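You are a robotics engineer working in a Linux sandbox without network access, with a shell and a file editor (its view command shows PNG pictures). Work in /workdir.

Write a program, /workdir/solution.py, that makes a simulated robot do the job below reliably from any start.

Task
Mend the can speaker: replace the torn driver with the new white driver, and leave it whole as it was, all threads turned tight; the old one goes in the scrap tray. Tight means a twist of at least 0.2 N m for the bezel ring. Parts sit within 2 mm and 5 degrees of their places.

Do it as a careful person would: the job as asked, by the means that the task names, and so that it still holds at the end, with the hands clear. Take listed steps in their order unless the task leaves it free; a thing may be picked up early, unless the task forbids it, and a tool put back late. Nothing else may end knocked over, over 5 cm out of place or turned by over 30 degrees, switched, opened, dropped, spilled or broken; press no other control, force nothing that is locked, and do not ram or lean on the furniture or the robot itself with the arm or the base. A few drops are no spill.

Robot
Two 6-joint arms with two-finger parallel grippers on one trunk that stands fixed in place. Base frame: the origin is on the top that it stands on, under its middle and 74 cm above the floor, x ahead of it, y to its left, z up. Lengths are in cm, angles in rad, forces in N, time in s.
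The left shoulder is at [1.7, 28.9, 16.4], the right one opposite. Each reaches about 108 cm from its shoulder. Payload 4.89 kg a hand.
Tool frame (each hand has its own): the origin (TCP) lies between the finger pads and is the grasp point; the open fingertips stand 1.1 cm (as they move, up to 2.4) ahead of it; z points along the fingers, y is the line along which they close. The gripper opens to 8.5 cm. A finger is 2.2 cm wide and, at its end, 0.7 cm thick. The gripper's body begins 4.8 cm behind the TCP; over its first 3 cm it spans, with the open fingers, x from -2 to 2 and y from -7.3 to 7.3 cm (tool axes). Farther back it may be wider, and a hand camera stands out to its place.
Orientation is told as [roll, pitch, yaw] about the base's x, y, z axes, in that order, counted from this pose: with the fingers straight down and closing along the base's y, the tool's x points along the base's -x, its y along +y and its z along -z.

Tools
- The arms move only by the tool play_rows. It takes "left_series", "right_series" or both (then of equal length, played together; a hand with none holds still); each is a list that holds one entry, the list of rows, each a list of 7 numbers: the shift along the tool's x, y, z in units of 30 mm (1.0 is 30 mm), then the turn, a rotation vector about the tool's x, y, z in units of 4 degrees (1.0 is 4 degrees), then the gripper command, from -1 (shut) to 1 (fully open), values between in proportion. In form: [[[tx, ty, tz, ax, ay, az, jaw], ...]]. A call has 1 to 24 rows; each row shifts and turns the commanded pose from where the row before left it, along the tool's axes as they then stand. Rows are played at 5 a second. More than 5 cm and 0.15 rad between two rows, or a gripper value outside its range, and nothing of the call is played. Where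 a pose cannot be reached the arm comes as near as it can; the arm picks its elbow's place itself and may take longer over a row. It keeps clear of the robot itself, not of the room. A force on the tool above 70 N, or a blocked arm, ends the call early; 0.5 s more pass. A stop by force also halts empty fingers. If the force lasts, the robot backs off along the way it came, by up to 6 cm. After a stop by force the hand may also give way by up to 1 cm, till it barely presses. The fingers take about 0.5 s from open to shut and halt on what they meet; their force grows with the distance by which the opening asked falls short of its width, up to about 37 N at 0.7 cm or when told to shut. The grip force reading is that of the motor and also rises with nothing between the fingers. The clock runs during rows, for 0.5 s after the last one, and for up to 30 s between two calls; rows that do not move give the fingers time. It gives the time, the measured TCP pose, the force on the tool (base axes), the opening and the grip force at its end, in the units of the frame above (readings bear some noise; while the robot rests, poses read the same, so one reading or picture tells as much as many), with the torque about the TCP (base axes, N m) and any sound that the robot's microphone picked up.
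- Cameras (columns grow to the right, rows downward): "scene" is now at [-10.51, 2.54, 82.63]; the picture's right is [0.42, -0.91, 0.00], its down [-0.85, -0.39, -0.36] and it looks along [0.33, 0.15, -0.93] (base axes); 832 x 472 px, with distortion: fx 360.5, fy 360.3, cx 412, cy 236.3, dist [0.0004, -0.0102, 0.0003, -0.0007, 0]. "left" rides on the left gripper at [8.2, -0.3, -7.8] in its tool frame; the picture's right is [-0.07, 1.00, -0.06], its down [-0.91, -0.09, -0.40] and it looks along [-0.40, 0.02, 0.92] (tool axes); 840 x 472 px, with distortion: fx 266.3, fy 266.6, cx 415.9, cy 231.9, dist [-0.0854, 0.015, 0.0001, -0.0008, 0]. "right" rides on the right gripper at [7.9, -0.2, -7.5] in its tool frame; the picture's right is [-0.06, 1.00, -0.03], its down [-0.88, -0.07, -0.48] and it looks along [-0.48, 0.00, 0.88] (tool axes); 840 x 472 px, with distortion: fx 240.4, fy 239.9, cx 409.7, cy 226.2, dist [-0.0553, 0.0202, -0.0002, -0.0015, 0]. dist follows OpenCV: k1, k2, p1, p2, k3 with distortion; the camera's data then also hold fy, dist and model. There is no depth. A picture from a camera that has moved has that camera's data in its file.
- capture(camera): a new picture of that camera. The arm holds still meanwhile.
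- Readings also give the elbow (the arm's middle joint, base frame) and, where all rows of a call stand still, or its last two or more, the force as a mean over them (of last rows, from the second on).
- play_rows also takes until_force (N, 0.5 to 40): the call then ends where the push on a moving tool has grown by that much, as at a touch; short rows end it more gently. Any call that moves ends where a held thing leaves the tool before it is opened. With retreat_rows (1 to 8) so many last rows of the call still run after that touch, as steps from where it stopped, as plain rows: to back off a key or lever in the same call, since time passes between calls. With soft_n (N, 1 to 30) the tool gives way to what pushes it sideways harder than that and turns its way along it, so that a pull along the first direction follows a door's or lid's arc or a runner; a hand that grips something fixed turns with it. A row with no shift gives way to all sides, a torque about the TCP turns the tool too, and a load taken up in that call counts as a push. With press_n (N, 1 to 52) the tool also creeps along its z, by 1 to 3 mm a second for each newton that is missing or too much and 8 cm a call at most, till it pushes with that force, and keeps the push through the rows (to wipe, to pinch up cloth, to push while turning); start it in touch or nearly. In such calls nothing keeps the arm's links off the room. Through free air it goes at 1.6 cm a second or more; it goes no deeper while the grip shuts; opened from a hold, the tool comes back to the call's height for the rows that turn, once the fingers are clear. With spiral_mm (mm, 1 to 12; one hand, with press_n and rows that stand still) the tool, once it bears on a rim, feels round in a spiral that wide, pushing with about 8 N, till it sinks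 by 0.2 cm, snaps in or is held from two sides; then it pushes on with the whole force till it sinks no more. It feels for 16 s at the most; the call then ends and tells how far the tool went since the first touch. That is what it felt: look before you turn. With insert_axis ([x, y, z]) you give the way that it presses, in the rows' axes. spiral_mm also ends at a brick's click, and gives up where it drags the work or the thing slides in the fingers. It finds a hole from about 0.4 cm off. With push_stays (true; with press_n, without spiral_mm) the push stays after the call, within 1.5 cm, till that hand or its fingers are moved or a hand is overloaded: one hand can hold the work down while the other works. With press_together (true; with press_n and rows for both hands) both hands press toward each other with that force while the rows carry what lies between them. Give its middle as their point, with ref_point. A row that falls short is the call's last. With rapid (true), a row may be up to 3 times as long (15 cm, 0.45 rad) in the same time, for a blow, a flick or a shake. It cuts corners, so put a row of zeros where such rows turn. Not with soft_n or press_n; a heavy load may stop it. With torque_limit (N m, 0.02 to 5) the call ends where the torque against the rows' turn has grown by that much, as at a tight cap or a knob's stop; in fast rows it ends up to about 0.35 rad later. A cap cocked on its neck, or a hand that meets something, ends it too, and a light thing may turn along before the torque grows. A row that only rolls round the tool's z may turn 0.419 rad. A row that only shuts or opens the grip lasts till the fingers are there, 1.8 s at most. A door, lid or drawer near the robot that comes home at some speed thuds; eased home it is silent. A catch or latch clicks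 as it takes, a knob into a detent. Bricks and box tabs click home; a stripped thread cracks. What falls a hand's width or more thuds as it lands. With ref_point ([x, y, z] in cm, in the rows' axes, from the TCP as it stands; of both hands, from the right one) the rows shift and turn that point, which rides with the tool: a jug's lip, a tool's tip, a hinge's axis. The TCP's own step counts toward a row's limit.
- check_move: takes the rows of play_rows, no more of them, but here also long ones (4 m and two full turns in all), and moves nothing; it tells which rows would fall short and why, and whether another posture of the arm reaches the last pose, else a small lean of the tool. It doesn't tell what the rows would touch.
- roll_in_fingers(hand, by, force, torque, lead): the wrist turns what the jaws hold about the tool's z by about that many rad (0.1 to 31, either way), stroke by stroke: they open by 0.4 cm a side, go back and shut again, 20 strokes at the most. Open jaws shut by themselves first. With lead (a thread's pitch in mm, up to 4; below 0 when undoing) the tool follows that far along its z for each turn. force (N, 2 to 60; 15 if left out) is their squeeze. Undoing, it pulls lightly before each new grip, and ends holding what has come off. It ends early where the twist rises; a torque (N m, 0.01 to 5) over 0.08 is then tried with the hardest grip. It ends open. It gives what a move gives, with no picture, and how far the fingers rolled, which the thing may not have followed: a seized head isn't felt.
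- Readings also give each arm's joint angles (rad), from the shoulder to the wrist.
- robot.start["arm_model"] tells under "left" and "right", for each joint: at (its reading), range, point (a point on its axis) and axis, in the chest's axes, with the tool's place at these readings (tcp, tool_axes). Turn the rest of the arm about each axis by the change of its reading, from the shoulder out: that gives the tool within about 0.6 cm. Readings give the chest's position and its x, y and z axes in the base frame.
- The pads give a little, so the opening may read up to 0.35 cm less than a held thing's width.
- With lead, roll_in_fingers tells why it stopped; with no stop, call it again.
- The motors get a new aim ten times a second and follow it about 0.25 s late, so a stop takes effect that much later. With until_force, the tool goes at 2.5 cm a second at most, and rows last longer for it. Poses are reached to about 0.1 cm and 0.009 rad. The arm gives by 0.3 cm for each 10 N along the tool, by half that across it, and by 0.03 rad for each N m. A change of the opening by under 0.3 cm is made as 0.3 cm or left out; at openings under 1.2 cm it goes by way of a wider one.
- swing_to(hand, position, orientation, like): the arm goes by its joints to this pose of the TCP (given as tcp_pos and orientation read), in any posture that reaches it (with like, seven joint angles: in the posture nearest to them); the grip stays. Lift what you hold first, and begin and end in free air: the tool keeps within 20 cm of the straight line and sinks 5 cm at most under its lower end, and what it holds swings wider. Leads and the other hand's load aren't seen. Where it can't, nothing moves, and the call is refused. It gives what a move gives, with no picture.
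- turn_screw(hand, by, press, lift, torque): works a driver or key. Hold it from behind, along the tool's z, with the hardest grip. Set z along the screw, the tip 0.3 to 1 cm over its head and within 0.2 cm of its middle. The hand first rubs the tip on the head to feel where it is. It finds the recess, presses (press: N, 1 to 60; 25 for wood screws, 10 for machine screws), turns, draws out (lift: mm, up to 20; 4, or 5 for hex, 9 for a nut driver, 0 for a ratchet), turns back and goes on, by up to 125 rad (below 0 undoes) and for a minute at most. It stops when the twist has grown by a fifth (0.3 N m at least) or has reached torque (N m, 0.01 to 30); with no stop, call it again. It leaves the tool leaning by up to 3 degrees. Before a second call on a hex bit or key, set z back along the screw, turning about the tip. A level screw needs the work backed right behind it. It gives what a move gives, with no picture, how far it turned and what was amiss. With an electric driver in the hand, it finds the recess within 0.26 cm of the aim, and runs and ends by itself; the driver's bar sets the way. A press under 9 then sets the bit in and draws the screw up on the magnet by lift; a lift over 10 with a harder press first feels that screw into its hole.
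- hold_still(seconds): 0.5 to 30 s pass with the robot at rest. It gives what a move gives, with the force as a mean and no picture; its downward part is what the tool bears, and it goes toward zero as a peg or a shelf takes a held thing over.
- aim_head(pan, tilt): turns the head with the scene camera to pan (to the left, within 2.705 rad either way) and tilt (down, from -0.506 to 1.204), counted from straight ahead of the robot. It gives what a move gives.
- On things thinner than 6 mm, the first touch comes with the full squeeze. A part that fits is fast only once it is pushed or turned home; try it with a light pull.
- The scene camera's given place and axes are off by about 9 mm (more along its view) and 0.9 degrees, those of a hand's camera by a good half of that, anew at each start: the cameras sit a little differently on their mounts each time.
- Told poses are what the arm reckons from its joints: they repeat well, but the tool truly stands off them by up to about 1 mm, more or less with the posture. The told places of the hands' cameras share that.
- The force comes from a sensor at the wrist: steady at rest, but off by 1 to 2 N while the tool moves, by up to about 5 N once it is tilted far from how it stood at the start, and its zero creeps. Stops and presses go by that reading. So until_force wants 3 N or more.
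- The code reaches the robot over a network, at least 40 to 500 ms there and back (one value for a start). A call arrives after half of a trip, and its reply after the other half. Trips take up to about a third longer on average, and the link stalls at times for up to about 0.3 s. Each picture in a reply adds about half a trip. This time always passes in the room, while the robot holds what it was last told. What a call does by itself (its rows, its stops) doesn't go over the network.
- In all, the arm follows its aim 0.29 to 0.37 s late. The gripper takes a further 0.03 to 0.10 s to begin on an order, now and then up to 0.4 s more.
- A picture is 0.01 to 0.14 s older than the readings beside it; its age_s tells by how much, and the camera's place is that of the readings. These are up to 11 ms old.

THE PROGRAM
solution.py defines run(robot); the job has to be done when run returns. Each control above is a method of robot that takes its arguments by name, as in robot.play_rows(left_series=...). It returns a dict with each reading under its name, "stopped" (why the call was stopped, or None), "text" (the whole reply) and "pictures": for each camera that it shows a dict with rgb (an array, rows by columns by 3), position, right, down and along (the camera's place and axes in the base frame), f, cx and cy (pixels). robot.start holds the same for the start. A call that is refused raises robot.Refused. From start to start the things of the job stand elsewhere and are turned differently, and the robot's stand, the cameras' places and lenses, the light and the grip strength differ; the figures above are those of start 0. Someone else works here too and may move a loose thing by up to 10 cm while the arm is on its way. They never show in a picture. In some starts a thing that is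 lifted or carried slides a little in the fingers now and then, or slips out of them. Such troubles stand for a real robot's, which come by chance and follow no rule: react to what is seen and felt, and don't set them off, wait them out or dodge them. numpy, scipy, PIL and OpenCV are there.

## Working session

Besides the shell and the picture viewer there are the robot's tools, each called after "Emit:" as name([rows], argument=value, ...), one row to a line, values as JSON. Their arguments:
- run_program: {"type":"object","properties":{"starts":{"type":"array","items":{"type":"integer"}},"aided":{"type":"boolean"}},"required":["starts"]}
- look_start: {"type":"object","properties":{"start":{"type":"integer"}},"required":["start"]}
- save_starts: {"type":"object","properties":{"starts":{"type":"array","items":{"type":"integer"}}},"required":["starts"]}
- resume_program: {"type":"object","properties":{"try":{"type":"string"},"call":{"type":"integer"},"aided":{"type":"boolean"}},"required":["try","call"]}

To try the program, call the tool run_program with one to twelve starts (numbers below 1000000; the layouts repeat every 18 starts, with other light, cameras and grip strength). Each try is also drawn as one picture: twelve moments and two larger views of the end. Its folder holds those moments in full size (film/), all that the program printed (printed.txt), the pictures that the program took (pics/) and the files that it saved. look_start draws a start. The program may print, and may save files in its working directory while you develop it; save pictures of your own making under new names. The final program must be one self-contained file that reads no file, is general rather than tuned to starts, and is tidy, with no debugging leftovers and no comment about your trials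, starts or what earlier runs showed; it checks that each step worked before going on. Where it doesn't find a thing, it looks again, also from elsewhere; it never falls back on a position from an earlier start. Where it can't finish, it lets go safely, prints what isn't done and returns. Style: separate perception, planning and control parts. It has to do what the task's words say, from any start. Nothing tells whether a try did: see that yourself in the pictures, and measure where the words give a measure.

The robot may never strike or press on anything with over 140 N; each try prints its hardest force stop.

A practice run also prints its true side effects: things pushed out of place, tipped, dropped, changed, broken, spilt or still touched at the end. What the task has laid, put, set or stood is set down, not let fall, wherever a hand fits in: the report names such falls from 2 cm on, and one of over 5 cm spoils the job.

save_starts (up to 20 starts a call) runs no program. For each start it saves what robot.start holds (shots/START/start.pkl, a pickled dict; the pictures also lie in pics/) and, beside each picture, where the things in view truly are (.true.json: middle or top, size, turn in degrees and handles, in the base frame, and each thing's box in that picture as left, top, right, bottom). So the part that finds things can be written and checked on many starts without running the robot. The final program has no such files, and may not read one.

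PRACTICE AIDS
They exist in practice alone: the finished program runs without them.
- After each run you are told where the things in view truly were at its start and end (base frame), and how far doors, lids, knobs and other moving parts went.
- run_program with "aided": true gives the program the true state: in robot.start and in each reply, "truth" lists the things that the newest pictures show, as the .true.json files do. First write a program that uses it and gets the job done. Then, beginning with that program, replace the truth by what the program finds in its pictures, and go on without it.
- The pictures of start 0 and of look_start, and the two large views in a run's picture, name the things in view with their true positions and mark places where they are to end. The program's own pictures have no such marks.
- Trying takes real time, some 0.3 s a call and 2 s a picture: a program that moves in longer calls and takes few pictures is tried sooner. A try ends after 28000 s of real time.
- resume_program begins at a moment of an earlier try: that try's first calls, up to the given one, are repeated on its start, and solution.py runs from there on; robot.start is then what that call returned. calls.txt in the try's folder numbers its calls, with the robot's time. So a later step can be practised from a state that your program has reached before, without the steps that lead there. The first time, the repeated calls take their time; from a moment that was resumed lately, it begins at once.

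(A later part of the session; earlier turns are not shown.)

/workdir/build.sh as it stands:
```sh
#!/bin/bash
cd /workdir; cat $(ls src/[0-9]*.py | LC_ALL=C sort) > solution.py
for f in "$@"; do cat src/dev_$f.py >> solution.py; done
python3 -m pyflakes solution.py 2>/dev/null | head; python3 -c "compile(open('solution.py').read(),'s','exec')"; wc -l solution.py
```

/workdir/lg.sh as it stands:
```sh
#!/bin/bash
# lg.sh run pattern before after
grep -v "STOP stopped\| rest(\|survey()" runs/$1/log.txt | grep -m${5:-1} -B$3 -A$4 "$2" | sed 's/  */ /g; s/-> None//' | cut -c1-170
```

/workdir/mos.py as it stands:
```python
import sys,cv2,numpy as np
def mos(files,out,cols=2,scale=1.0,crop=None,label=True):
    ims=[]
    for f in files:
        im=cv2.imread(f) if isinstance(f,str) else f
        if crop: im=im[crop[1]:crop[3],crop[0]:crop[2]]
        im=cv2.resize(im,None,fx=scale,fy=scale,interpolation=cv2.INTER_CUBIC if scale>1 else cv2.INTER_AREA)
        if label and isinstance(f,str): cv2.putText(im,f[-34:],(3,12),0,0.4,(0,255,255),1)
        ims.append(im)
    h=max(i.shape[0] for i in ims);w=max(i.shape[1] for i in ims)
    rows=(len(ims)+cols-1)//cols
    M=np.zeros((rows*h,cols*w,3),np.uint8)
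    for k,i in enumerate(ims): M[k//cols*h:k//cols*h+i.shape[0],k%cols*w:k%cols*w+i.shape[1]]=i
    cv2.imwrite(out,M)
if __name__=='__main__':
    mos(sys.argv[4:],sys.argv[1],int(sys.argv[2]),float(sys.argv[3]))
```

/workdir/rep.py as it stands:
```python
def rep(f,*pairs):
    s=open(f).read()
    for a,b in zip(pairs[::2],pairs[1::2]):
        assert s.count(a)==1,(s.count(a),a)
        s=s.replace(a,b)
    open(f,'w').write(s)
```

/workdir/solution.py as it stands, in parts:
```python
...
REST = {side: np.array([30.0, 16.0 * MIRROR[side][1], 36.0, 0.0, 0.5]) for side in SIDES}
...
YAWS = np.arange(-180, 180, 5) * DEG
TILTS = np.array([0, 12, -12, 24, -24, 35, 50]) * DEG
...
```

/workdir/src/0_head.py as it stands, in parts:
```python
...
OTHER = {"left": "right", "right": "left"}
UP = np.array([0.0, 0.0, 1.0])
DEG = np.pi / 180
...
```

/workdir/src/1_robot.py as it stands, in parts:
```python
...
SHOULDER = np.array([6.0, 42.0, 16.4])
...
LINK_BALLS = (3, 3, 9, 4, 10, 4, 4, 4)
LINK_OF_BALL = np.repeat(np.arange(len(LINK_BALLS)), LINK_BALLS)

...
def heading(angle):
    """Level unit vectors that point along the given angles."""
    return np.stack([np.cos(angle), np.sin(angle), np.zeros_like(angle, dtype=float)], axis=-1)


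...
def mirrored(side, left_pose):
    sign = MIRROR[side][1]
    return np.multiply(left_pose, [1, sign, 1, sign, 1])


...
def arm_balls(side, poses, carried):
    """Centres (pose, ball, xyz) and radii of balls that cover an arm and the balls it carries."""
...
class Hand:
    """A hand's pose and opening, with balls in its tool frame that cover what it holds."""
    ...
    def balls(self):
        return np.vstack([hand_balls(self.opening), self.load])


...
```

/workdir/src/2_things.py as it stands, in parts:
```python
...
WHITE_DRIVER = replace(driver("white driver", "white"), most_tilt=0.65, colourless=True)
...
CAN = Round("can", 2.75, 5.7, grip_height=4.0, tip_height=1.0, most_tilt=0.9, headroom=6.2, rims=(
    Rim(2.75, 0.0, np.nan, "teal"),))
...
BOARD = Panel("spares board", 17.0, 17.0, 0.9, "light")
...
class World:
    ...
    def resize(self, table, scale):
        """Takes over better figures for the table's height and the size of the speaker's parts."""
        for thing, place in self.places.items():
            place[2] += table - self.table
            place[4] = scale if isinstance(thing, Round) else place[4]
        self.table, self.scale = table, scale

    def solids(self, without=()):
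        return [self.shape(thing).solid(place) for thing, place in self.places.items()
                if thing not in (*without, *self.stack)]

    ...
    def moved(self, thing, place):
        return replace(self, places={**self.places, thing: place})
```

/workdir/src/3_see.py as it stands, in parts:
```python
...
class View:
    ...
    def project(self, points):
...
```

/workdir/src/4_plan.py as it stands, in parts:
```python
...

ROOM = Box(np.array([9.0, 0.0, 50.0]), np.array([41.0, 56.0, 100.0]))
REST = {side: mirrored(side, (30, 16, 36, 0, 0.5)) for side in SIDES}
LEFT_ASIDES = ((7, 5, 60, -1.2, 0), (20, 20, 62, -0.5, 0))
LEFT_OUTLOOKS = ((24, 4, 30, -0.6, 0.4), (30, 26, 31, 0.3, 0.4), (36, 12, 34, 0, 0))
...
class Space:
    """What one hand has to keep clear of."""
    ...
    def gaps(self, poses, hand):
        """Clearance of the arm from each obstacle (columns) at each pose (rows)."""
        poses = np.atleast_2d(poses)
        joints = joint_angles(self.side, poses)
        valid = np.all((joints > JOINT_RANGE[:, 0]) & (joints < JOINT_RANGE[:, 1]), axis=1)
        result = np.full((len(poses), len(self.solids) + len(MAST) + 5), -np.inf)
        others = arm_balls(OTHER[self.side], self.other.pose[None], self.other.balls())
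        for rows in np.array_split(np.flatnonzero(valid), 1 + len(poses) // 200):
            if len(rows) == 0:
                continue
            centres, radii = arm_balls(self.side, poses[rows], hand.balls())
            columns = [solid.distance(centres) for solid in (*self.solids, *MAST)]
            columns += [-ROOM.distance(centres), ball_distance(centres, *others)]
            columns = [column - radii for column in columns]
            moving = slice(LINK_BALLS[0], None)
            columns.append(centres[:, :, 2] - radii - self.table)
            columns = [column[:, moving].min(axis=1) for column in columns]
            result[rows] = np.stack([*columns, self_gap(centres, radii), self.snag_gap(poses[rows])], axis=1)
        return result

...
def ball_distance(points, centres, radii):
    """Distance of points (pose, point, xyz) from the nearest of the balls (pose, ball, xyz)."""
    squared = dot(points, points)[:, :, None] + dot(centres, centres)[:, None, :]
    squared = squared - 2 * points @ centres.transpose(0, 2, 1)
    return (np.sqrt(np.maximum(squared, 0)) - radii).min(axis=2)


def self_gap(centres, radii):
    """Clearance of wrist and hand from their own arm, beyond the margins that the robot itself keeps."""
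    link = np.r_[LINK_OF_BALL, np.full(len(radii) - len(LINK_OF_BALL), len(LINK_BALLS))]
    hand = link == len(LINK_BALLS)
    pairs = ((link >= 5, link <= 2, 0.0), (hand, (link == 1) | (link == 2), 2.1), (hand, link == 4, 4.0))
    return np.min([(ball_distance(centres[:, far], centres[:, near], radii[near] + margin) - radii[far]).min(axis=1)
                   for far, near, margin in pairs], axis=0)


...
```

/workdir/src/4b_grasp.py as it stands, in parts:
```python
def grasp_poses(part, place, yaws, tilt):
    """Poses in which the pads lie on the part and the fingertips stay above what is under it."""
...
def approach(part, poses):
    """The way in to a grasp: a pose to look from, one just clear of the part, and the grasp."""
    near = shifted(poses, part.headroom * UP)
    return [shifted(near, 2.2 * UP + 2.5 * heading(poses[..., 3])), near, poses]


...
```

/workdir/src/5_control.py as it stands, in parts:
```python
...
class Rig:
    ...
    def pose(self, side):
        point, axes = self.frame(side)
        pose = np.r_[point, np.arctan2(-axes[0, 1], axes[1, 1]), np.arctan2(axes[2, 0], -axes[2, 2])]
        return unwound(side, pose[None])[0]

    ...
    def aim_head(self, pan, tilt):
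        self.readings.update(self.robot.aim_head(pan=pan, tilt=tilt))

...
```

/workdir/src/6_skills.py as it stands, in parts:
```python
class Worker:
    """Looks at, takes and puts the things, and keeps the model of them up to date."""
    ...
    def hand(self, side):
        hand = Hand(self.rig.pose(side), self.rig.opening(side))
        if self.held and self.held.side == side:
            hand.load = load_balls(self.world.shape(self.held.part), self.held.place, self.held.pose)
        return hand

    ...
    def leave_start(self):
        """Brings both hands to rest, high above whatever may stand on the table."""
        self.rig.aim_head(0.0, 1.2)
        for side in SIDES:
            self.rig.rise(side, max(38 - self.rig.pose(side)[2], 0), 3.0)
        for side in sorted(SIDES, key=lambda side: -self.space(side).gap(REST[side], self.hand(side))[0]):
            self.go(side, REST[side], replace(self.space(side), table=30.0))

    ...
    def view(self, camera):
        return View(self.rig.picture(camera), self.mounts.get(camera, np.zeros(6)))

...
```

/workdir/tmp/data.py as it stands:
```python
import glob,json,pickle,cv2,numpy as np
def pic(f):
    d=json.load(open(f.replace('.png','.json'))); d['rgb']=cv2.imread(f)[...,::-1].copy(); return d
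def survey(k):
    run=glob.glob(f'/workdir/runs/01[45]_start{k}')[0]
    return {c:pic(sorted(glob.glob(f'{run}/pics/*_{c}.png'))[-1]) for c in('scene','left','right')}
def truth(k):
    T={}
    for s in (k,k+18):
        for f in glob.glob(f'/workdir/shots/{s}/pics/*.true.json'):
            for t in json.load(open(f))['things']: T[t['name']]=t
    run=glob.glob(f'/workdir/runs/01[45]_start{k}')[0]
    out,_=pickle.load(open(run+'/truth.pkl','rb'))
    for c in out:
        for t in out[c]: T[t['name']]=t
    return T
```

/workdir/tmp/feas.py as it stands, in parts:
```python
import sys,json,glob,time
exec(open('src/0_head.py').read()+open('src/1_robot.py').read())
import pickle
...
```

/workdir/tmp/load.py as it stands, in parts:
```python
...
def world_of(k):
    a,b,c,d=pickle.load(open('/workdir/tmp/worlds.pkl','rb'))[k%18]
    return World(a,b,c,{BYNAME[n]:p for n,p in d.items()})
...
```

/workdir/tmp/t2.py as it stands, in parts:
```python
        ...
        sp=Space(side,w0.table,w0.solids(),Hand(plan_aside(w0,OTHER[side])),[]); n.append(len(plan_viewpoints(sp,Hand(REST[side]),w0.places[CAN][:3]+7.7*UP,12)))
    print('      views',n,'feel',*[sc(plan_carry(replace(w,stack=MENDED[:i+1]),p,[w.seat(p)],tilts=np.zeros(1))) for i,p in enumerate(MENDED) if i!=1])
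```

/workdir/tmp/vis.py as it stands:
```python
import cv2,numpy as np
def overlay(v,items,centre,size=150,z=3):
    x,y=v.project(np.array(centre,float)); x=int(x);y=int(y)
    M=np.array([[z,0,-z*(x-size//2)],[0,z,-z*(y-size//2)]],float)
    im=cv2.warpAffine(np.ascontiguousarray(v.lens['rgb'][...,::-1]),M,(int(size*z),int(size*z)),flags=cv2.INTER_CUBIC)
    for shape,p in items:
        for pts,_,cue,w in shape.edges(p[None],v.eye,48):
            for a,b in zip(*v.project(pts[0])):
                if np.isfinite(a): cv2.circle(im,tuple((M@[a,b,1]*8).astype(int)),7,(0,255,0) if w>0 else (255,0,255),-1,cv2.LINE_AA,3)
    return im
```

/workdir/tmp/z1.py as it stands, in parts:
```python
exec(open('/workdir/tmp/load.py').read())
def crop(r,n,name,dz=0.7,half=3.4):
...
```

View /workdir/runs/025_start104/film.png

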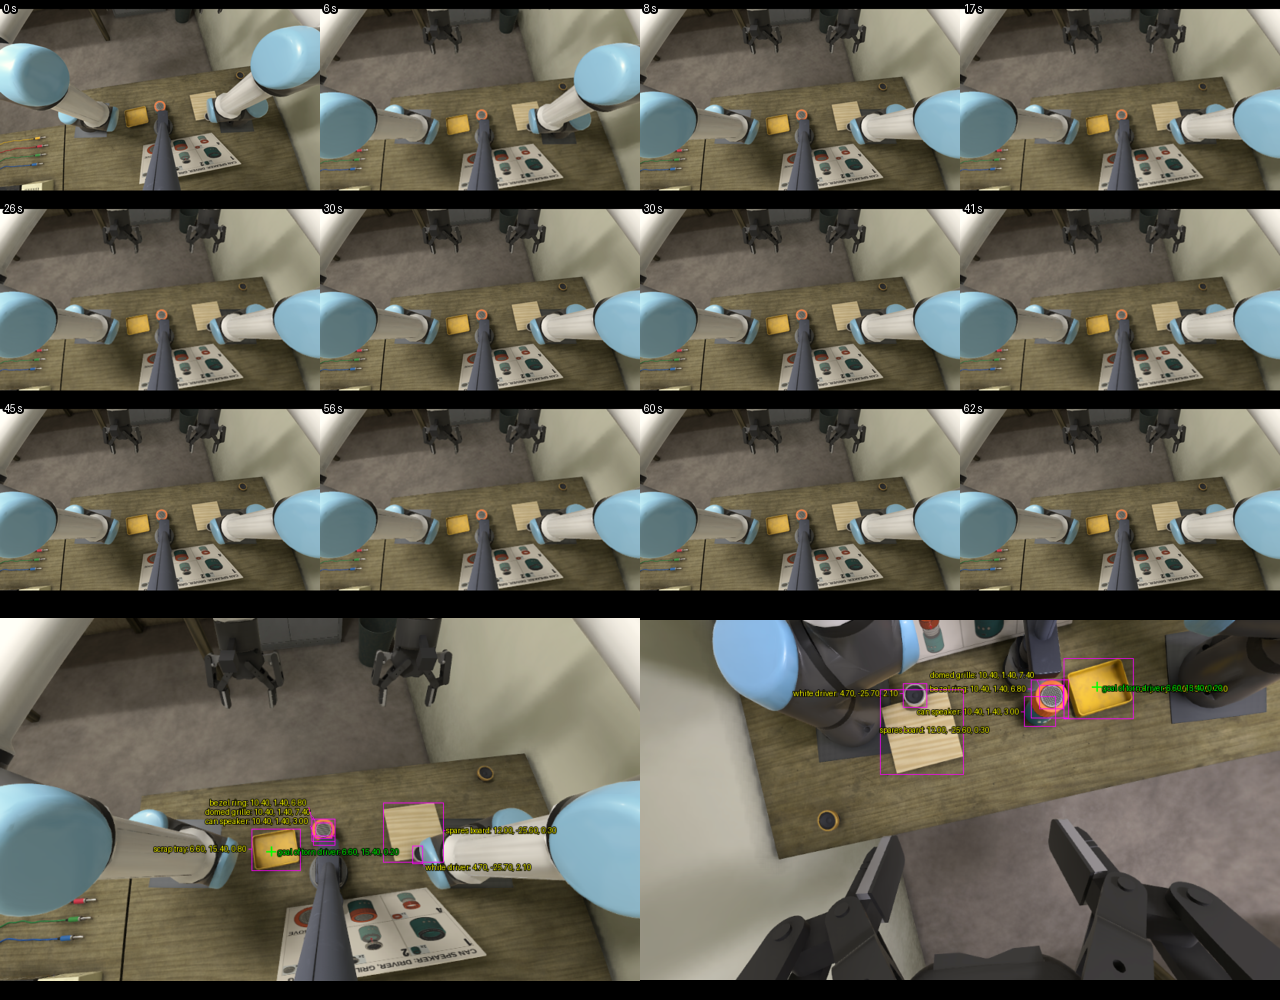

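```bash
cd /workdir && cat > tmp/t4.py <<'EOF'
exec(open('/workdir/tmp/load.py').read())
w=world_of(14); w=w.moved(CAN,np.array([17,2,w.table,0,w.scale])); w=replace(w,stack=[]); p=w.places[WHITE_DRIVER]
side='left'
for pan in (30,45,60,75,90):
 for lift,elbow in ((-.15,.55),(-.05,.5),(-.25,.8)):
    a=heading(pan*DEG); r=42.5*np.sin(lift)+39.2*np.sin(lift+elbow)+10; z=42.5*np.cos(lift)+39.2*np.cos(lift+elbow)-24.2
    idle=np.r_[SHOULDER+r*a+13.4*np.cross(a,UP)+z*UP,0,0]
    out=[]
    for tilt in TILTS[:6]:
        sp=Space(side,w.table-.6,w.solids(without=(BOARD,WHITE_DRIVER)),Hand(mirrored(OTHER[side],idle)),[])
        G=np.min([sp.gaps(P,Hand(p,5.9)) for P in approach(WHITE_DRIVER,grasp_poses(WHITE_DRIVER,p,YAWS,tilt))],axis=0)
        i=G.min(axis=1).argmax(); out.append('%d:%.1f(c%d)'%(YAWS[i]/DEG,G[i].min(),G[i].argmin()))
    sp=Space('right',0,w.solids(),Hand(REST['left']),[]); G=sp.gaps(np.linspace(REST['right'],mirrored('right',idle),12),Hand(p))
    print(pan,idle[:3],'%.1f c%d'%(G.min(),G.min(axis=0).argmin()),*out)
EOF
python3 tmp/t4.py
```

```text
30 [29.08 39.85 70.33] 0.6 c13 -160:-5.4(c9) 90:-2.5(c9) -65:-3.3(c9) 90:-1.6(c9) -20:-1.9(c9) -175:-1.0(c9)
30 [34.29 42.86 69.94] 0.4 c10 -160:-3.5(c9) -155:-2.6(c9) -59:-3.2(c9) 90:-1.8(c9) -20:-1.7(c9) -170:-0.7(c9)
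30 [30.   40.38 66.8 ] 2.1 c13 -160:-7.4(c9) -160:-3.6(c9) 14:-4.5(c9) 85:-2.0(c9) -20:-2.4(c9) -175:-1.4(c9)
45 [28.85 45.9  70.33] 0.6 c13 -160:-1.6(c9) -165:-0.2(c9) -70:0.3(c9) 75:0.8(c9) -25:1.4(c9) 70:0.8(c6)
45 [33.1  50.15 69.94] -2.5 c10 -165:-0.5(c9) -165:-0.1(c9) -65:0.4(c9) -180:0.8(c9) -25:1.4(c9) -175:0.8(c9)
45 [29.6  46.65 66.8 ] 1.0 c10 -180:-3.3(c9) 85:-0.8(c9) 14:-0.9(c9) 75:0.9(c9) -25:1.2(c9) 70:0.8(c6)
60 [27.06 51.68 70.33] -3.5 c10 40:1.1(c9) 45:1.5(c9) -50:1.9(c9) 50:2.5(c9) -115:2.3(c9) 55:3.5(c9)
60 [30.07 56.89 69.94] -8.7 c10 40:1.1(c9) 45:1.6(c9) -50:1.9(c9) 50:2.5(c9) -115:2.3(c9) 55:3.2(c9)
60 [27.59 52.6  66.8 ] -4.4 c10 -125:0.4(c9) 170:1.1(c9) -50:1.9(c9) 55:2.5(c9) -115:2.1(c9) 55:3.4(c9)
75 [23.84 56.8  70.33] -8.7 c10 40:1.5(c9) 150:2.5(c9) -50:1.9(c9) 40:3.2(c9) -115:2.3(c9) 50:3.5(c10)
75 [25.39 62.61 69.94] -14.5 c10 40:1.5(c9) 150:2.5(c9) -50:1.9(c9) 40:3.2(c9) -115:2.3(c9) 50:3.5(c10)
75 [24.11 57.83 66.8 ] -9.7 c10 40:1.5(c9) 150:2.5(c9) -50:1.9(c9) 40:3.2(c9) -115:2.3(c9) 50:3.5(c10)
90 [19.4  60.91 70.33] -12.8 c10 145:1.6(c9) 150:2.5(c9) -50:1.9(c9) 40:3.2(c9) -115:2.3(c9) 50:3.5(c10)
90 [19.4  66.93 69.94] -18.8 c10 145:1.6(c9) 150:2.5(c9) -50:1.9(c9) 40:3.2(c9) -115:2.3(c9) 50:3.5(c10)
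90 [19.4  61.97 66.8 ] -13.8 c10 145:1.6(c9) 150:2.5(c9) -50:1.9(c9) 40:3.2(c9) -115:2.3(c9) 50:3.5(c10)
```

```bash
cd /workdir && cat > src/dev_probe.py <<'EOF'
def run(robot):
    w = Worker(robot); w.leave_start(); ims = []
    for pan, tilt in ((1.1, 0.9), (-1.1, 0.9), (1.1, 0.1), (-1.1, 0.1)):
        w.rig.aim_head(pan, tilt); v = w.view('scene'); im = np.array(v.lens['rgb'])
        for y in (50, 56, 62, 68):
            P = np.array([[x, y * np.sign(pan), 0] for x in range(0, 60, 10)], float)
            for c, r in zip(*v.project(P)):
                if np.isfinite(c) and abs(c) < 2000 and abs(r) < 2000: cv2.circle(im, (int(c), int(r)), 2, (255, 0, 0) if y != 56 else (0, 255, 0), -1)
        ims.append(im)
    cv2.imwrite('walls.png', np.vstack([np.hstack(ims[:2]), np.hstack(ims[2:])])[..., ::-1])
EOF
./build.sh probe
```

```text
1629 solution.py
```

Emit:
run_program(starts=[14,5], aided=true)

```text
start 14: the program ran to its end; ended at 19 s after 13 calls; force stops 0; side effects: none; picture: runs/033_start14/film.png
truly, at the start (base frame, cm): can speaker middle [10.4, 1.4, 3.0], turned 98.0 degrees; white driver middle [4.7, -25.7, 2.1], turned -9.0 degrees; domed grille middle [10.4, 1.4, 7.4], turned 98.0 degrees; bezel ring middle [10.4, 1.4, 6.8], turned 98.0 degrees; scrap top [6.6, 15.4, 0.2], turned 101.0 degrees
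truly, at the end (base frame, cm): can speaker middle [10.4, 1.4, 3.0], turned 98.0 degrees; white driver middle [4.7, -25.7, 2.1], turned -9.0 degrees; domed grille middle [10.4, 1.4, 7.4], turned 98.0 degrees; bezel ring middle [10.4, 1.4, 6.8], turned 98.0 degrees; scrap top [6.6, 15.4, 0.2], turned 101.0 degrees; spares board middle [12.0, -25.6, 0.3], turned 98.0 degrees; scrap tray middle [6.6, 15.4, 0.8], turned 101.0 degrees

start 5: the program ran to its end; ended at 21 s after 13 calls; force stops 0; side effects: none; picture: runs/033_start5/film.png
truly, at the start (base frame, cm): can speaker middle [13.1, 2.5, 3.2], turned 61.0 degrees; white driver middle [16.7, -10.3, 1.4], turned 156.0 degrees; domed grille middle [13.1, 2.5, 7.7], turned 61.0 degrees; bezel ring middle [13.1, 2.5, 7.0], turned 61.0 degrees; scrap top [7.2, 22.5, 0.3], turned 118.0 degrees
truly, at the end (base frame, cm):
```

```bash
cd /workdir && python3 -c "
import cv2,numpy as np
a=cv2.imread('runs/033_start14/walls.png'); b=cv2.imread('runs/033_start5/walls.png')
cv2.imwrite('tmp/z1.png',cv2.resize(np.hstack([a[:,832:],b[:,:832]]),None,fx=.8,fy=.8,interpolation=cv2.INTER_AREA))"
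```

```text
(no output)
```

View /workdir/tmp/z1.png

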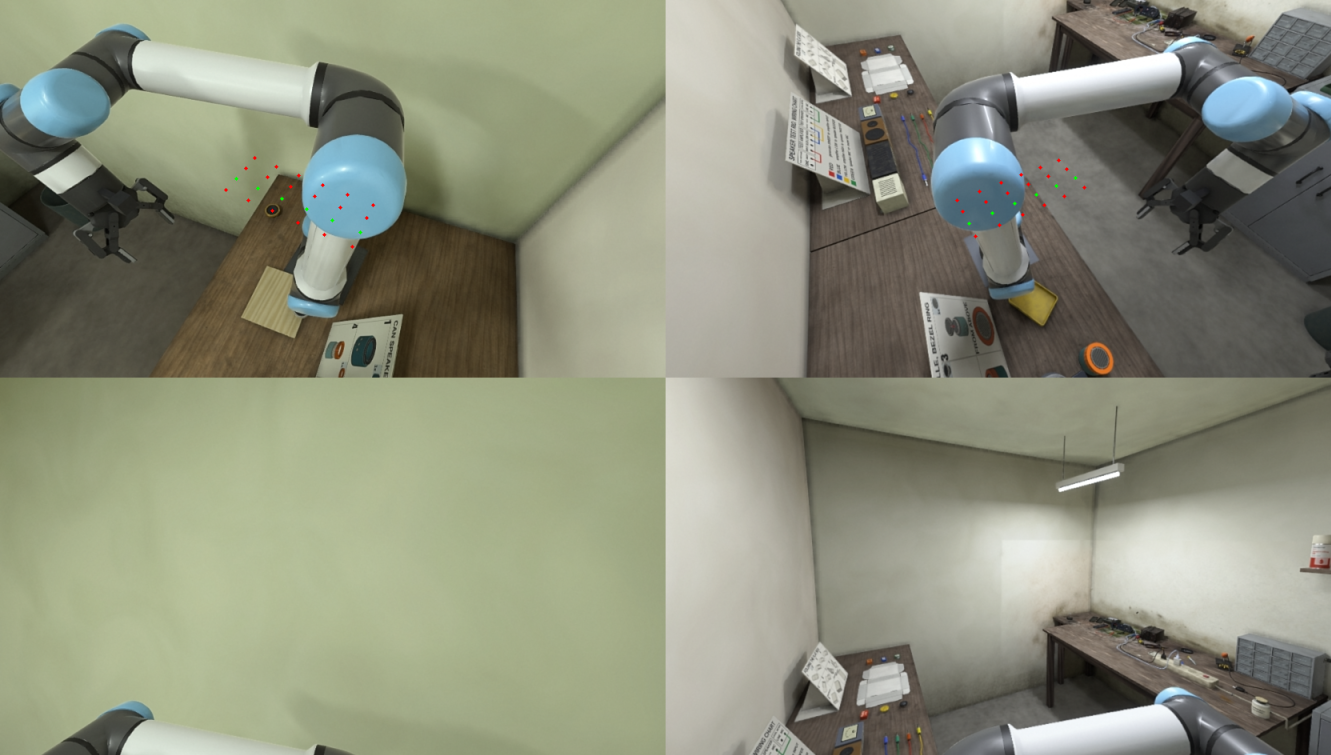

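```bash
cd /workdir && python3 - <<'EOF'
from rep import rep
rep('src/4_plan.py', '(20, 20, 62, -0.5, 0)', '(27.5, 52.5, 68, 0.4, 0)', 'np.array([41.0, 56.0, 100.0])', 'np.array([41.0, 63.0, 100.0])',
'''        others = arm_balls(OTHER[self.side], self.other.pose[None], self.other.balls())
''', '''        others, other_radii = arm_balls(OTHER[self.side], self.other.pose[None], self.other.balls())
        other_radii[:len(BALL_MARGINS)] += BALL_MARGINS
''', 'ball_distance(centres, *others)', 'ball_distance(centres, others, other_radii)',
'''    pairs = ((link >= 5, link <= 2, 0.0), (hand, (link == 1) | (link == 2), 2.1), (hand, link == 4, 4.0))
    return np.min([(ball_distance(centres[:, far], centres[:, near], radii[near] + margin) - radii[far]).min(axis=1)
                   for far, near, margin in pairs], axis=0)
''', '''    padded = radii + np.r_[BALL_MARGINS, np.zeros(hand.sum())]
    pairs = ((link >= 5, link <= 2, radii), (hand, np.isin(link, (1, 2, 4)), padded))
    return np.min([(ball_distance(centres[:, far], centres[:, near], sizes[near]) - radii[far]).min(axis=1)
                   for far, near, sizes in pairs], axis=0)
''')
rep('src/1_robot.py', '''LINK_OF_BALL =''', '''BALL_MARGINS = np.repeat((0.0, 2.1, 2.1, 2.1, 4.0, 0.0, 0.0, 0.0), LINK_BALLS)   # kept by the robot itself
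LINK_OF_BALL =''')
EOF
sed -i 's/replace(w,stack=MENDED\[:i+1\])/replace(w,stack=MENDED[:i+1],places={a:b for a,b in w.places.items() if a is not WHITE_DRIVER})/' tmp/t2.py
(python3 tmp/t2.py 0 1 2 3 4 5 6 7 8 > tmp/a.txt &  python3 tmp/t2.py 9 10 11 12 13 14 15 16 17 > tmp/b.txt; wait); cat tmp/a.txt tmp/b.txt | sed 's/  */ /g' | paste - - 
```

```text
0 [12.6 -0.5] move l t0 20>30 c1.3[17. 0.] vise l t63 y15 [90] c1.9 | torn r* t0 0>0 c1.7 | white r t35 95>95 c3.6 12.1	 views [12, 12] feel l t0 0>0 c0.8 l t0 0>0 c0.8
1 [12.3 -4.3] move l t0 5>5 c1.0[15. -8.] vise l t63 y25 [80] c2.1 | torn l t0 0>0 c1.3 | white r t0 65>65 c1.0 19.3	 views [12, 12] feel l t0 0>0 c0.8 l t0 0>0 c0.8
2 [17.2 3. ] move l t0 50>50 c0.9[19. 4.] vise r t63 y-45 [80] c2.1 | torn l t0 0>0 c0.8 | white l t0 0>0 c0.8 2.5	 views [12, 12] feel l t0 0>0 c0.8 l t0 0>0 c0.8
3 [20.5 15.4] move l t0 -15>-15 c0.8[21. 12.] vise l t63 y40 [85] c2.0 | torn l t0 0>0 c0.8 | white l t0 -30>-30 c0.9 2.4	 views [12, 12] feel l t0 0>0 c0.8 l t0 0>0 c0.8
4 [10.4 9.7] move l t0 15>10 c0.9[15. 8.] vise r t63 y-60 [90] c1.9 | torn r* t0 0>0 c1.5 | white l* t0 0>0 c1.5 12.5	 views [12, 12] feel l t0 0>0 c0.8 l t0 0>0 c0.8
5 [13.1 2.5] move r t0 -15>-25 c1.0[17. 2.] vise l t63 y30 [90] c1.8 | torn r* t12 -65>-65 c2.5 | white r t0 75>75 c1.0 18.2	 views [12, 12] feel r t0 0>0 c0.8 r t0 0>0 c0.8
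6 [10.3 5.4] move l t0 -115>-115 c1.6[17. 6.] vise r t63 y-75 [90] c1.9 | torn l t0 0>0 c1.0 | white l* t0 0>0 c1.9 7.2	 views [12, 12] feel l t0 0>0 c0.8 l t0 0>0 c0.8
7 [21.1 5.4] move None vise l t63 y65 [90] c1.9 | torn l t0 0>0 c0.8 | white r* t0 0>0 c1.5 0.7	 views [12, 12] feel l t0 0>0 c0.8 l t0 0>0 c0.8
8 [9.5 8.7] move l t0 20>20 c1.1[21. 4.] vise l t63 y55 [80] c2.1 | torn r t0 0>0 c1.0 | white l t0 25>25 c0.9 9.0	 views [12, 12] feel l t0 0>0 c0.8 l t0 0>0 c0.8
9 [ 9.7 -7.3] move l t0 -15>-15 c1.5[17. 8.] vise r t63 y-70 [80] c2.1 | torn l* t0 0>0 c1.5 | white l t0 30>30 c0.9 12.9	 views [12, 12] feel l t0 0>0 c0.8 l t0 0>0 c0.8
10 [19.1 3.4] move None vise r t63 y-70 [90] c1.9 | torn l t0 0>0 c1.0 | white l t0 45>45 c0.9 1.8	 views [12, 12] feel l t0 0>0 c0.8 l t0 0>0 c0.8
11 [ 17. -12.8] move l t0 -60>-60 c1.0[ 21. -12.] vise l t63 y70 [90] c1.8 | torn l* t0 5>5 c1.7 | white r t0 30>30 c1.5 8.0	 views [12, 12] feel l t0 -60>-60 c1.0 l t0 -60>-60 c1.0
12 [13.9 3.3] move l t0 -25>-35 c1.1[15. 8.] vise r t63 y-65 [80] c2.2 | torn r t0 5>5 c1.1 | white l t0 -70>-70 c1.0 7.7	 views [12, 12] feel l t0 0>0 c0.8 l t0 0>0 c0.8
13 [ 2.9 11.5] move l t12 -80>-80 c2.2[15. 8.] vise l t63 y50 [90] c1.8 | torn r* t0 -5>-5 c1.8 | white l* t0 0>0 c1.8 28.3	 views [12, 12] feel r t0 0>0 c0.8 r t0 0>0 c0.8
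14 [10.4 1.4] move l t12 15>15 c2.2[17. 2.] vise r t63 y-65 [90] c1.8 | torn l t0 -20>-20 c1.1 | white l* t24 65>65 c3.6 9.3	 views [12, 6] feel l t0 0>0 c0.8 l t0 0>0 c0.8
15 [ 8.6 -12.6] move l t0 10>10 c1.1[ 19. -10.] vise l t63 y70 [80] c2.6 | torn l* t0 5>5 c1.6 | white l t0 40>40 c1.0 13.7	 views [12, 12] feel l t0 0>0 c0.8 l t0 0>0 c0.8
16 [13.9 -3.5] move l t0 15>15 c0.8[15. -6.] vise r t63 y-40 [90] c1.8 | torn l t0 0>0 c0.8 | white r t12 20>20 c2.0 4.9	 views [12, 12] feel l t0 0>0 c0.8 l t0 0>0 c0.8
17 [24. 5.] move None vise r t63 y-80 [90] c1.8 | torn l t0 0>0 c0.8 | white l t0 45>45 c0.9 0.6	 views [12, 12] feel l t0 0>0 c0.8 l t0 0>0 c0.8
```

```bash
cd /workdir && ./build.sh log
```

```text
1717 solution.py
```

Emit:
run_program(starts=[104,105,106,107,108,109,110,111], aided=true)

```text
start 104: the program ran to its end; ended at 670 s after 380 calls; force stops 0; side effects: none; picture: runs/034_start104/film.png
truly, at the start (base frame, cm): can speaker middle [10.4, 1.4, 3.0], turned 98.0 degrees; white driver middle [4.7, -25.7, 2.1], turned -9.0 degrees; domed grille middle [10.4, 1.4, 7.4], turned 98.0 degrees; bezel ring middle [10.4, 1.4, 6.8], turned 98.0 degrees; scrap top [6.6, 15.4, 0.2], turned 101.0 degrees; full-range driver middle [30.1, -49.2, 1.3], turned 57.0 degrees
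truly, at the end (base frame, cm): can speaker middle [10.5, 1.3, 3.0], turned 100.0 degrees; domed grille middle [10.5, 1.2, 7.4], turned 100.0 degrees; bezel ring middle [10.5, 1.3, 6.8], turned 51.0 degrees; torn driver middle [7.5, 12.8, 1.6], turned 98.0 degrees; scrap top [6.6, 15.3, 0.2], turned 101.0 degrees; spares board middle [12.0, -25.6, 0.3], turned 98.0 degrees; scrap tray middle [6.6, 15.3, 0.8], turned 101.0 degrees
The speaker is mended.

start 105: the program ran to its end; ended at 702 s after 386 calls; force stops 0; side effects: none; picture: runs/034_start105/film.png
truly, at the start (base frame, cm): can speaker middle [8.6, -12.6, 2.1], turned -146.0 degrees; white driver middle [15.1, -0.5, 0.5], turned 114.0 degrees; domed grille middle [8.6, -12.6, 6.0], turned -146.0 degrees; bezel ring middle [8.6, -12.6, 5.5], turned 23.0 degrees; scrap top [14.3, -27.6, -0.4], turned -51.0 degrees; leaflet middle [36.4, -3.8, 11.8], turned -96.0 degrees; scrap tray middle [14.3, -27.6, 0.2], turned -51.0 degrees
truly, at the end (base frame, cm): can speaker middle [8.6, -12.6, 2.1], turned -145.0 degrees; domed grille middle [8.7, -12.6, 6.0], turned -146.0 degrees; bezel ring middle [8.6, -12.6, 5.4], turned 86.0 degrees; torn driver middle [14.6, -27.5, 0.9], turned -146.0 degrees; scrap top [14.3, -27.6, -0.4], turned -51.0 degrees; leaflet middle [36.4, -3.8, 11.8], turned -96.0 degrees; scrap tray middle [14.3, -27.6, 0.2], turned -51.0 degrees; spares board middle [9.8, 21.8, -0.3], turned -69.0 degrees
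Trouble: the left hand did not get hold of the white driver
The speaker is mended.

start 106: the program ran to its end; ended at 295 s after 147 calls; force stops 0; side effects: none; picture: runs/034_start106/film.png
truly, at the start (base frame, cm): can speaker middle [13.9, -3.5, 2.9], turned 48.0 degrees; white driver middle [2.3, -15.1, 1.1], turned 127.0 degrees; domed grille middle [13.9, -3.5, 7.3], turned 48.0 degrees; bezel ring middle [13.9, -3.5, 6.6], turned 48.0 degrees; scrap top [15.3, 17.8, 0.1], turned 90.0 degrees
truly, at the end (base frame, cm): can speaker middle [25.1, -6.0, 2.9], turned -2.0 degrees; white driver middle [2.3, -15.1, 1.1], turned 127.0 degrees; domed grille middle [25.1, -6.0, 7.3], turned -2.0 degrees; bezel ring middle [25.1, -6.0, 7.0], turned -112.0 degrees; scrap top [15.3, 17.8, 0.1], turned 90.0 degrees; scrap tray middle [15.3, 17.8, 0.7], turned 90.0 degrees; spares board middle [12.4, -22.6, 0.2], turned 83.0 degrees
Trouble: the left hand was held up (the bezel ring found no firm stand)
Trouble: the left hand was held up (the bezel ring found no firm stand)
Trouble: the left hand was held up (the bezel ring found no firm stand)
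Trouble: the left hand was held up (the bezel ring found no firm stand)
Not done: the torn driver is not in the tray; the white driver is not in the can; the speaker is not closed tight; the speaker is not back at its place

start 107: the program ran to its end; ended at 642 s after 360 calls; force stops 0; side effects: none; picture: runs/034_start107/film.png
truly, at the start (base frame, cm): can speaker middle [24.0, 5.0, 2.3], turned -117.0 degrees; white driver middle [27.3, 11.0, 0.7], turned 72.0 degrees; domed grille middle [24.0, 5.0, 6.6], turned -117.0 degrees; bezel ring middle [24.0, 5.0, 6.0], turned -44.0 degrees; scrap top [15.8, -9.4, -0.3], turned -89.0 degrees; leaflet middle [44.9, 3.9, 11.9], turned -106.0 degrees
truly, at the end (base frame, cm): can speaker middle [23.9, 5.1, 2.3], turned -120.0 degrees; domed grille middle [23.8, 5.1, 6.6], turned -120.0 degrees; bezel ring middle [23.9, 5.1, 6.0], turned -69.0 degrees; torn driver middle [15.7, -9.6, 1.1], turned -116.0 degrees; scrap top [15.8, -9.5, -0.3], turned -89.0 degrees; leaflet middle [44.9, 3.9, 11.9], turned -106.0 degrees; scrap tray middle [15.8, -9.5, 0.3], turned -89.0 degrees; spares board middle [21.3, 30.0, -0.3], turned -81.0 degrees
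Trouble: the left hand was held up (the bezel ring found no firm stand)
The speaker is mended.

start 108: the program ran to its end; ended at 687 s after 399 calls; force stops 0; side effects: none; picture: runs/034_start108/film.png
truly, at the start (base frame, cm): can speaker middle [12.6, -0.5, 2.9], turned 111.0 degrees; white driver middle [3.9, -26.5, 2.2], turned 177.0 degrees; domed grille middle [12.7, -0.5, 6.9], turned 111.0 degrees; bezel ring middle [12.6, -0.5, 6.3], turned 111.0 degrees; scrap top [4.7, 19.8, 0.4], turned 97.0 degrees
truly, at the end (base frame, cm): can speaker middle [12.7, -0.5, 2.9], turned 105.0 degrees; domed grille middle [12.7, -0.5, 6.9], turned 106.0 degrees; bezel ring middle [12.7, -0.5, 6.3], turned -163.0 degrees; torn driver middle [4.7, 19.7, 1.7], turned 121.0 degrees; scrap top [4.7, 19.8, 0.4], turned 97.0 degrees; spares board middle [11.7, -22.9, 0.4], turned 78.0 degrees; full-range driver middle [27.1, -42.6, 1.3], turned 61.0 degrees; scrap tray middle [4.7, 19.8, 0.9], turned 97.0 degrees
The speaker is mended.

start 109: the program ran to its end; ended at 696 s after 398 calls; force stops 0; side effects: none; picture: runs/034_start109/film.png
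truly, at the start (base frame, cm): can speaker middle [12.3, -4.3, 2.4], turned 67.0 degrees; white driver middle [-0.3, -12.3, 1.7], turned -153.0 degrees; domed grille middle [12.3, -4.3, 6.3], turned 67.0 degrees; bezel ring middle [12.3, -4.3, 5.7], turned 67.0 degrees; scrap top [12.4, 20.3, 0.0], turned 118.0 degrees
truly, at the end (base frame, cm): can speaker middle [12.2, -4.3, 2.4], turned 60.0 degrees; domed grille middle [12.2, -4.3, 6.3], turned 61.0 degrees; bezel ring middle [12.2, -4.3, 5.7], turned 177.0 degrees; torn driver middle [12.5, 20.4, 1.2], turned 61.0 degrees; scrap top [12.4, 20.3, 0.0], turned 118.0 degrees; scrap tray middle [12.4, 20.3, 0.5], turned 118.0 degrees; full-range driver middle [22.0, -38.9, 0.8], turned 95.0 degrees
Trouble: the right hand was held up (stopped in row 10 (right hand): the arm was blocked (forearm on something outside); the commanded pose is now the measured one)
Trouble: the right hand was held up (stopped in row 2 (right hand): the arm was blocked; the commanded pose is now the measured one)
The speaker is mended.

start 110: the program ran to its end; ended at 709 s after 366 calls; force stops 0; side effects: none; picture: runs/034_start110/film.png
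truly, at the start (base frame, cm): can speaker middle [17.2, 3.0, 2.4], turned -117.0 degrees; white driver middle [18.1, 15.2, 0.9], turned -115.0 degrees; domed grille middle [17.2, 3.0, 6.3], turned -117.0 degrees; bezel ring middle [17.2, 3.0, 5.7], turned -117.0 degrees; scrap top [12.9, -10.4, 0.0], turned -67.0 degrees; leaflet middle [44.2, 11.0, 11.9], turned -88.0 degrees
truly, at the end (base frame, cm): can speaker middle [17.2, 3.0, 2.4], turned -117.0 degrees; domed grille middle [17.2, 3.0, 6.3], turned -112.0 degrees; bezel ring middle [17.2, 3.0, 5.8], turned -75.0 degrees; torn driver middle [13.3, -10.4, 1.3], turned -116.0 degrees; scrap top [12.9, -10.5, 0.0], turned -67.0 degrees; leaflet middle [44.2, 11.0, 11.9], turned -88.0 degrees; scrap tray middle [12.9, -10.5, 0.6], turned -67.0 degrees; spares board middle [23.3, 36.8, 0.1], turned -126.0 degrees
Trouble: the left hand did not get hold of the white driver
The speaker is mended.

start 111: the program ran to its end; ended at 678 s after 367 calls; force stops 0; side effects: none; picture: runs/034_start111/film.png
truly, at the start (base frame, cm): can speaker middle [20.5, 15.4, 2.9], turned -71.0 degrees; white driver middle [24.1, 4.0, 1.2], turned -98.0 degrees; domed grille middle [20.5, 15.4, 7.1], turned -71.0 degrees; bezel ring middle [20.5, 15.4, 6.5], turned 83.0 degrees; scrap top [15.7, -9.9, 0.2], turned -78.0 degrees; leaflet middle [46.2, 6.1, 12.7], turned -95.0 degrees; full-range driver middle [17.2, 52.8, 1.2], turned -86.0 degrees
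truly, at the end (base frame, cm): can speaker middle [20.5, 15.3, 2.9], turned -75.0 degrees; domed grille middle [20.5, 15.4, 7.1], turned -80.0 degrees; bezel ring middle [20.5, 15.3, 6.5], turned 135.0 degrees; torn driver middle [15.8, -9.7, 1.6], turned -72.0 degrees; scrap top [15.8, -9.9, 0.2], turned -78.0 degrees; leaflet middle [46.2, 6.1, 12.7], turned -95.0 degrees; scrap tray middle [15.8, -9.9, 0.8], turned -78.0 degrees; spares board middle [22.4, 29.9, 0.4], turned -81.0 degrees
The speaker is mended.
```

```bash
cd /workdir && ./lg.sh 034_start106 "FAIL" 16 3 | cut -c1-160; echo; ./lg.sh 034_start107 "FAIL" 14 12 | cut -c1-160
```

```text
 210.8 #99 shut_on(left bezel ring)  w 6.12 [14.82 -6.04 7.95 -1.22 -0.35] [5.3 2.6 2.7]
 214.8 #100 stroke(-1.22 0.35 0.25 0.10 1.50) -> [1.56 False] F[11. 4.7 3.4] M[-0.04 -0.02 -0.05] u[ 0.4 -0.2 -0.2] 0.00 | F[-7.4 -5.5 3.3] M[ 0.46 -0.23 -0.34]
 222.9 #103 shut_on(left bezel ring)  w 6.12 [14.75 -6.02 8.22 -1.22 -0.35] [8.8 4.6 4.7]
 226.9 #104 stroke(-1.22 0.35 0.30 0.10 1.50) -> [1.56 False] F[ 7.5 7.4 12. ] M[ 0.21 0.06 -0.04] u[-0.1 -0.3 0.1] 0.01 | F[-7.3 -6.4 2.9] M[ 0.39 -0.21 -0.44]
 228.0 #105 pull() -> -3.70 
 229.2 #106 pull() -> 0.80 
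 229.2 #106 comes_off() -> True 
 239.3 #109 go(right [ 30. -16. 36. -0. 0.5])  
 239.3 #109 put_aside(bezel ring)
 239.3 #109 planned(bezel ring [] [[ 23. -10. -0.32 0. 1.11] [23. -2. -0.32 0. 1.11] [19. 2. -0.32 0. 1.11]]) -> Carry(left t-20 20>35 [25. -6. -0.32]) 
 239.3 #109 move(bezel ring Carry(left t-20 20>35 [25. -6. -0.32]))
 239.3 #109 set_down(Carry(left t-20 20>35 [25. -6. -0.32]))
 240.6 #110 go(right [ 30. -16. 36. -0. 0.5])  
 243.9 #111 go(left [24.72 -6.11 5.17 0.61 -0.35])  
 249.9 #116 touch(left 5.81) -> 6.08 F[ 1.3 -0.4 3. ] M[ 0.09 0.23 -0.01]
 249.9 #116 lower([24.72 -6.11 1.77 0.61 -0.35]) -> 4.31 
 251.2 #117 FAIL set_down(Carry(left t-20 20>35 [25. -6. -0.32])) the left hand was held up (the bezel ring found no firm stand)
 251.2 #117 recover()
 251.2 #117 note_loss()
 251.2 #117 -> False 

 196.0 #100 shut_on(left bezel ring)  w 5.81 [24.17 5.28 7.57 -2.18 -0.35] [ 0.2 0.7 -0.9]
 200.0 #101 stroke(-2.18 -0.61 0.34 0.10 1.50) -> [1.57 False] F[0.6 1.1 1.1] M[-0.11 0.07 -0.03] u[ 0. 0.5 -1. ] 0.00 | F[-2.1 -0.8 4. ] M[-0.06 -0.2 -0.2 ]
 200.9 #102 pull() -> -1.60 
 201.9 #103 pull() -> -1.50 
 201.9 #103 comes_off() -> True 
 209.2 #106 go(right [ 30. -16. 36. -0. 0.5])  
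 209.2 #106 put_aside(bezel ring)
 209.2 #106 planned(bezel ring [] [[29. -2. -0.71 0. 1.07] [19. 12. -0.71 0. 1.07] [17. 10. -0.71 0. 1.07]]) -> Carry(left t-20 -35>-20 [17. 10. -0.71]) 
 209.2 #106 move(bezel ring Carry(left t-20 -35>-20 [17. 10. -0.71]))
 209.2 #106 set_down(Carry(left t-20 -35>-20 [17. 10. -0.71]))
 209.2 #106 go(right [ 30. -16. 36. -0. 0.5])  
 212.3 #107 go(left [16.73 10.15 5.18 -0.35 -0.35])  
 218.0 #112 touch(left 4.82) -> 4.48 F[-0.9 0.7 7.4] M[0.13 0.05 0.02]
 218.0 #112 lower([16.73 10.15 1.78 -0.35 -0.35]) -> 2.70 
 219.2 #113 FAIL set_down(Carry(left t-20 -35>-20 [17. 10. -0.71])) the left hand was held up (the bezel ring found no firm stand)
 219.2 #113 recover()
 219.2 #113 note_loss()
 219.2 #113 -> False 
 219.2 #113 put_aside(bezel ring)
 219.2 #113 planned(bezel ring [] [[29. -2. -0.71 0. 1.07] [19. 12. -0.71 0. 1.07] [17. 10. -0.71 0. 1.07]]) -> Carry(left t-20 -35>-40 [27. -4. -0.71]) 
 219.2 #113 move(bezel ring Carry(left t-20 -35>-40 [27. -4. -0.71]))
 219.2 #113 set_down(Carry(left t-20 -35>-40 [27. -4. -0.71]))
 219.2 #113 go(right [ 30. -16. 36. -0. 0.5])  
 223.9 #114 go(left [26.8 -3.77 5.18 -0.7 -0.35])  
 233.7 #120 touch(left 4.87) -> 1.75 F[0.8 1.1 6.6] M[-0.12 0.16 0.02]
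 233.7 #120 lower([26.8 -3.77 1.78 -0.7 -0.35]) -> -0.03 
 233.7 #120 let_go()
```

```bash
cd /workdir && ./lg.sh 034_start109 "FAIL" 6 22 | cut -c1-150; echo; ./lg.sh 034_start105 "FAIL" 6 10 | cut -c1-150; echo;  ./lg.sh 034_start110 "FAIL" 6 10 | cut -c1-150
```

```text
 132.9 #70 close_in()
 132.9 #70 reach_for(left can 0.44 1.10)
 137.6 #72 go(left [18.08 -6.6 12.5 0.44 1.1 ])  
 137.6 #73 sight(can)
 137.6 #73 look can pic 28 moved [-0.13 0.05 0. ] err [-0.06 -0.06 -0.07] score 0.96
 148.1 #79 shut_on(left can)  w 5.32 [15.72 -7.67 2.07 0.43 1.1 ] [-2.1 0.7 0.3]
 152.1 #81 FAIL go(right [14.64 -8.17 10.47 0.44 -0.35]) the right hand was held up (stopped in row 10 (right hand): the arm was blocked (forearm on s
 152.1 #81 recover()
 152.1 #81 note_loss()
 152.1 #81 -> False 
 152.1 #81 withdraw()
 152.1 #81 back_off(right)
 153.1 #82 FAIL go(right [ 30. -16. 36. -0. 0.5]) the right hand was held up (stopped in row 2 (right hand): the arm was blocked; the commanded pose i
 153.1 #82 recover()
 153.1 #82 note_loss()
 153.1 #82 -> False 
 153.1 #82 withdraw()
 153.1 #82 back_off(right)
 155.4 #83 go(right [ 30. -16. 36. -0. 0.5])  
 156.5 #84 back_off(left)
 162.3 #87 go(left [30. 16. 36. 0. 0.5])  
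 163.4 #90 note_places([. .] [scrap tray spares board can]) -> [] 
 163.4 #90 take_off_ring()
 163.4 #90 Vise(left t63 y25 -15..65)
 163.4 #90 close_in()
 163.4 #90 reach_for(left can 0.44 1.10)
 168.0 #92 go(left [17.98 -6.61 12.5 0.44 1.1 ])  
 168.0 #93 sight(can)
 168.0 #93 look can pic 31 moved [-0.02 -0.01 0. ] err [-0.05 -0.03 -0.07] score 0.96

 353.0 #184 take(Carry(left t0 40>40 [18.91 -9.91 3.24]) white driver)
 353.0 #184 go(right [ 30. -16. 36. -0. 0.5])  
 353.0 #184 reach_for(left white driver 0.70 0.00)
 357.5 #186 go(left [17.12 1.11 9.12 0.7 0. ])  
 357.5 #187 sight(white driver)
 357.5 #187 look white driver pic 37 moved [-0.07 0. 0. ] err [0.03 0. 0.1 ] score 0.98
 365.9 #193 FAIL shut_on(left white driver) the left hand did not get hold of the white driver
 365.9 #193 recover()
 365.9 #193 note_loss()
 365.9 #193 -> False 
 365.9 #193 withdraw()
 365.9 #193 back_off(left)
 370.5 #195 go(left [30. 16. 36. 0. 0.5])  
 372.1 #196 back_off(right)
 372.1 #196 go(right [ 30. -16. 36. -0. 0.5])  
 372.1 #197 truth white driver [9.6, -1.5, 0.5] yaw 113.0 tilt 0
 372.1 #198 found white driver pic 38 [ 9.63 -1.6 -0.6 0. 0.99] err [ 0.03 -0.1 0.1 ]

 335.6 #172 take(Carry(left t0 0>0 [17.11 3.05 3.41]) white driver)
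 335.6 #172 go(right [ 30. -16. 36. -0. 0.5])  
 335.6 #172 reach_for(left white driver 0.00 0.00)
 341.3 #174 go(left [20.7 15.1 9.3 0. 0. ])  
 341.3 #175 sight(white driver)
 341.3 #175 look white driver pic 36 moved [-0.15 0.02 0. ] err [-0.05 -0.08 -0.01] score 0.98
 349.2 #180 FAIL shut_on(left white driver) the left hand did not get hold of the white driver
 349.2 #180 recover()
 349.2 #180 note_loss()
 349.2 #180 -> False 
 349.2 #180 withdraw()
 349.2 #180 back_off(left)
 353.6 #182 go(left [30. 16. 36. 0. 0.5])  
 355.3 #183 back_off(right)
 355.3 #183 go(right [ 30. -16. 36. -0. 0.5])  
 355.3 #184 truth white driver [26.8, 17.9, 0.9] yaw -125.0 tilt 0
 355.3 #185 found white driver pic 37 [26.95 17.82 -0.41 0. 0.98] err [ 0.15 -0.08 -0.01]
```

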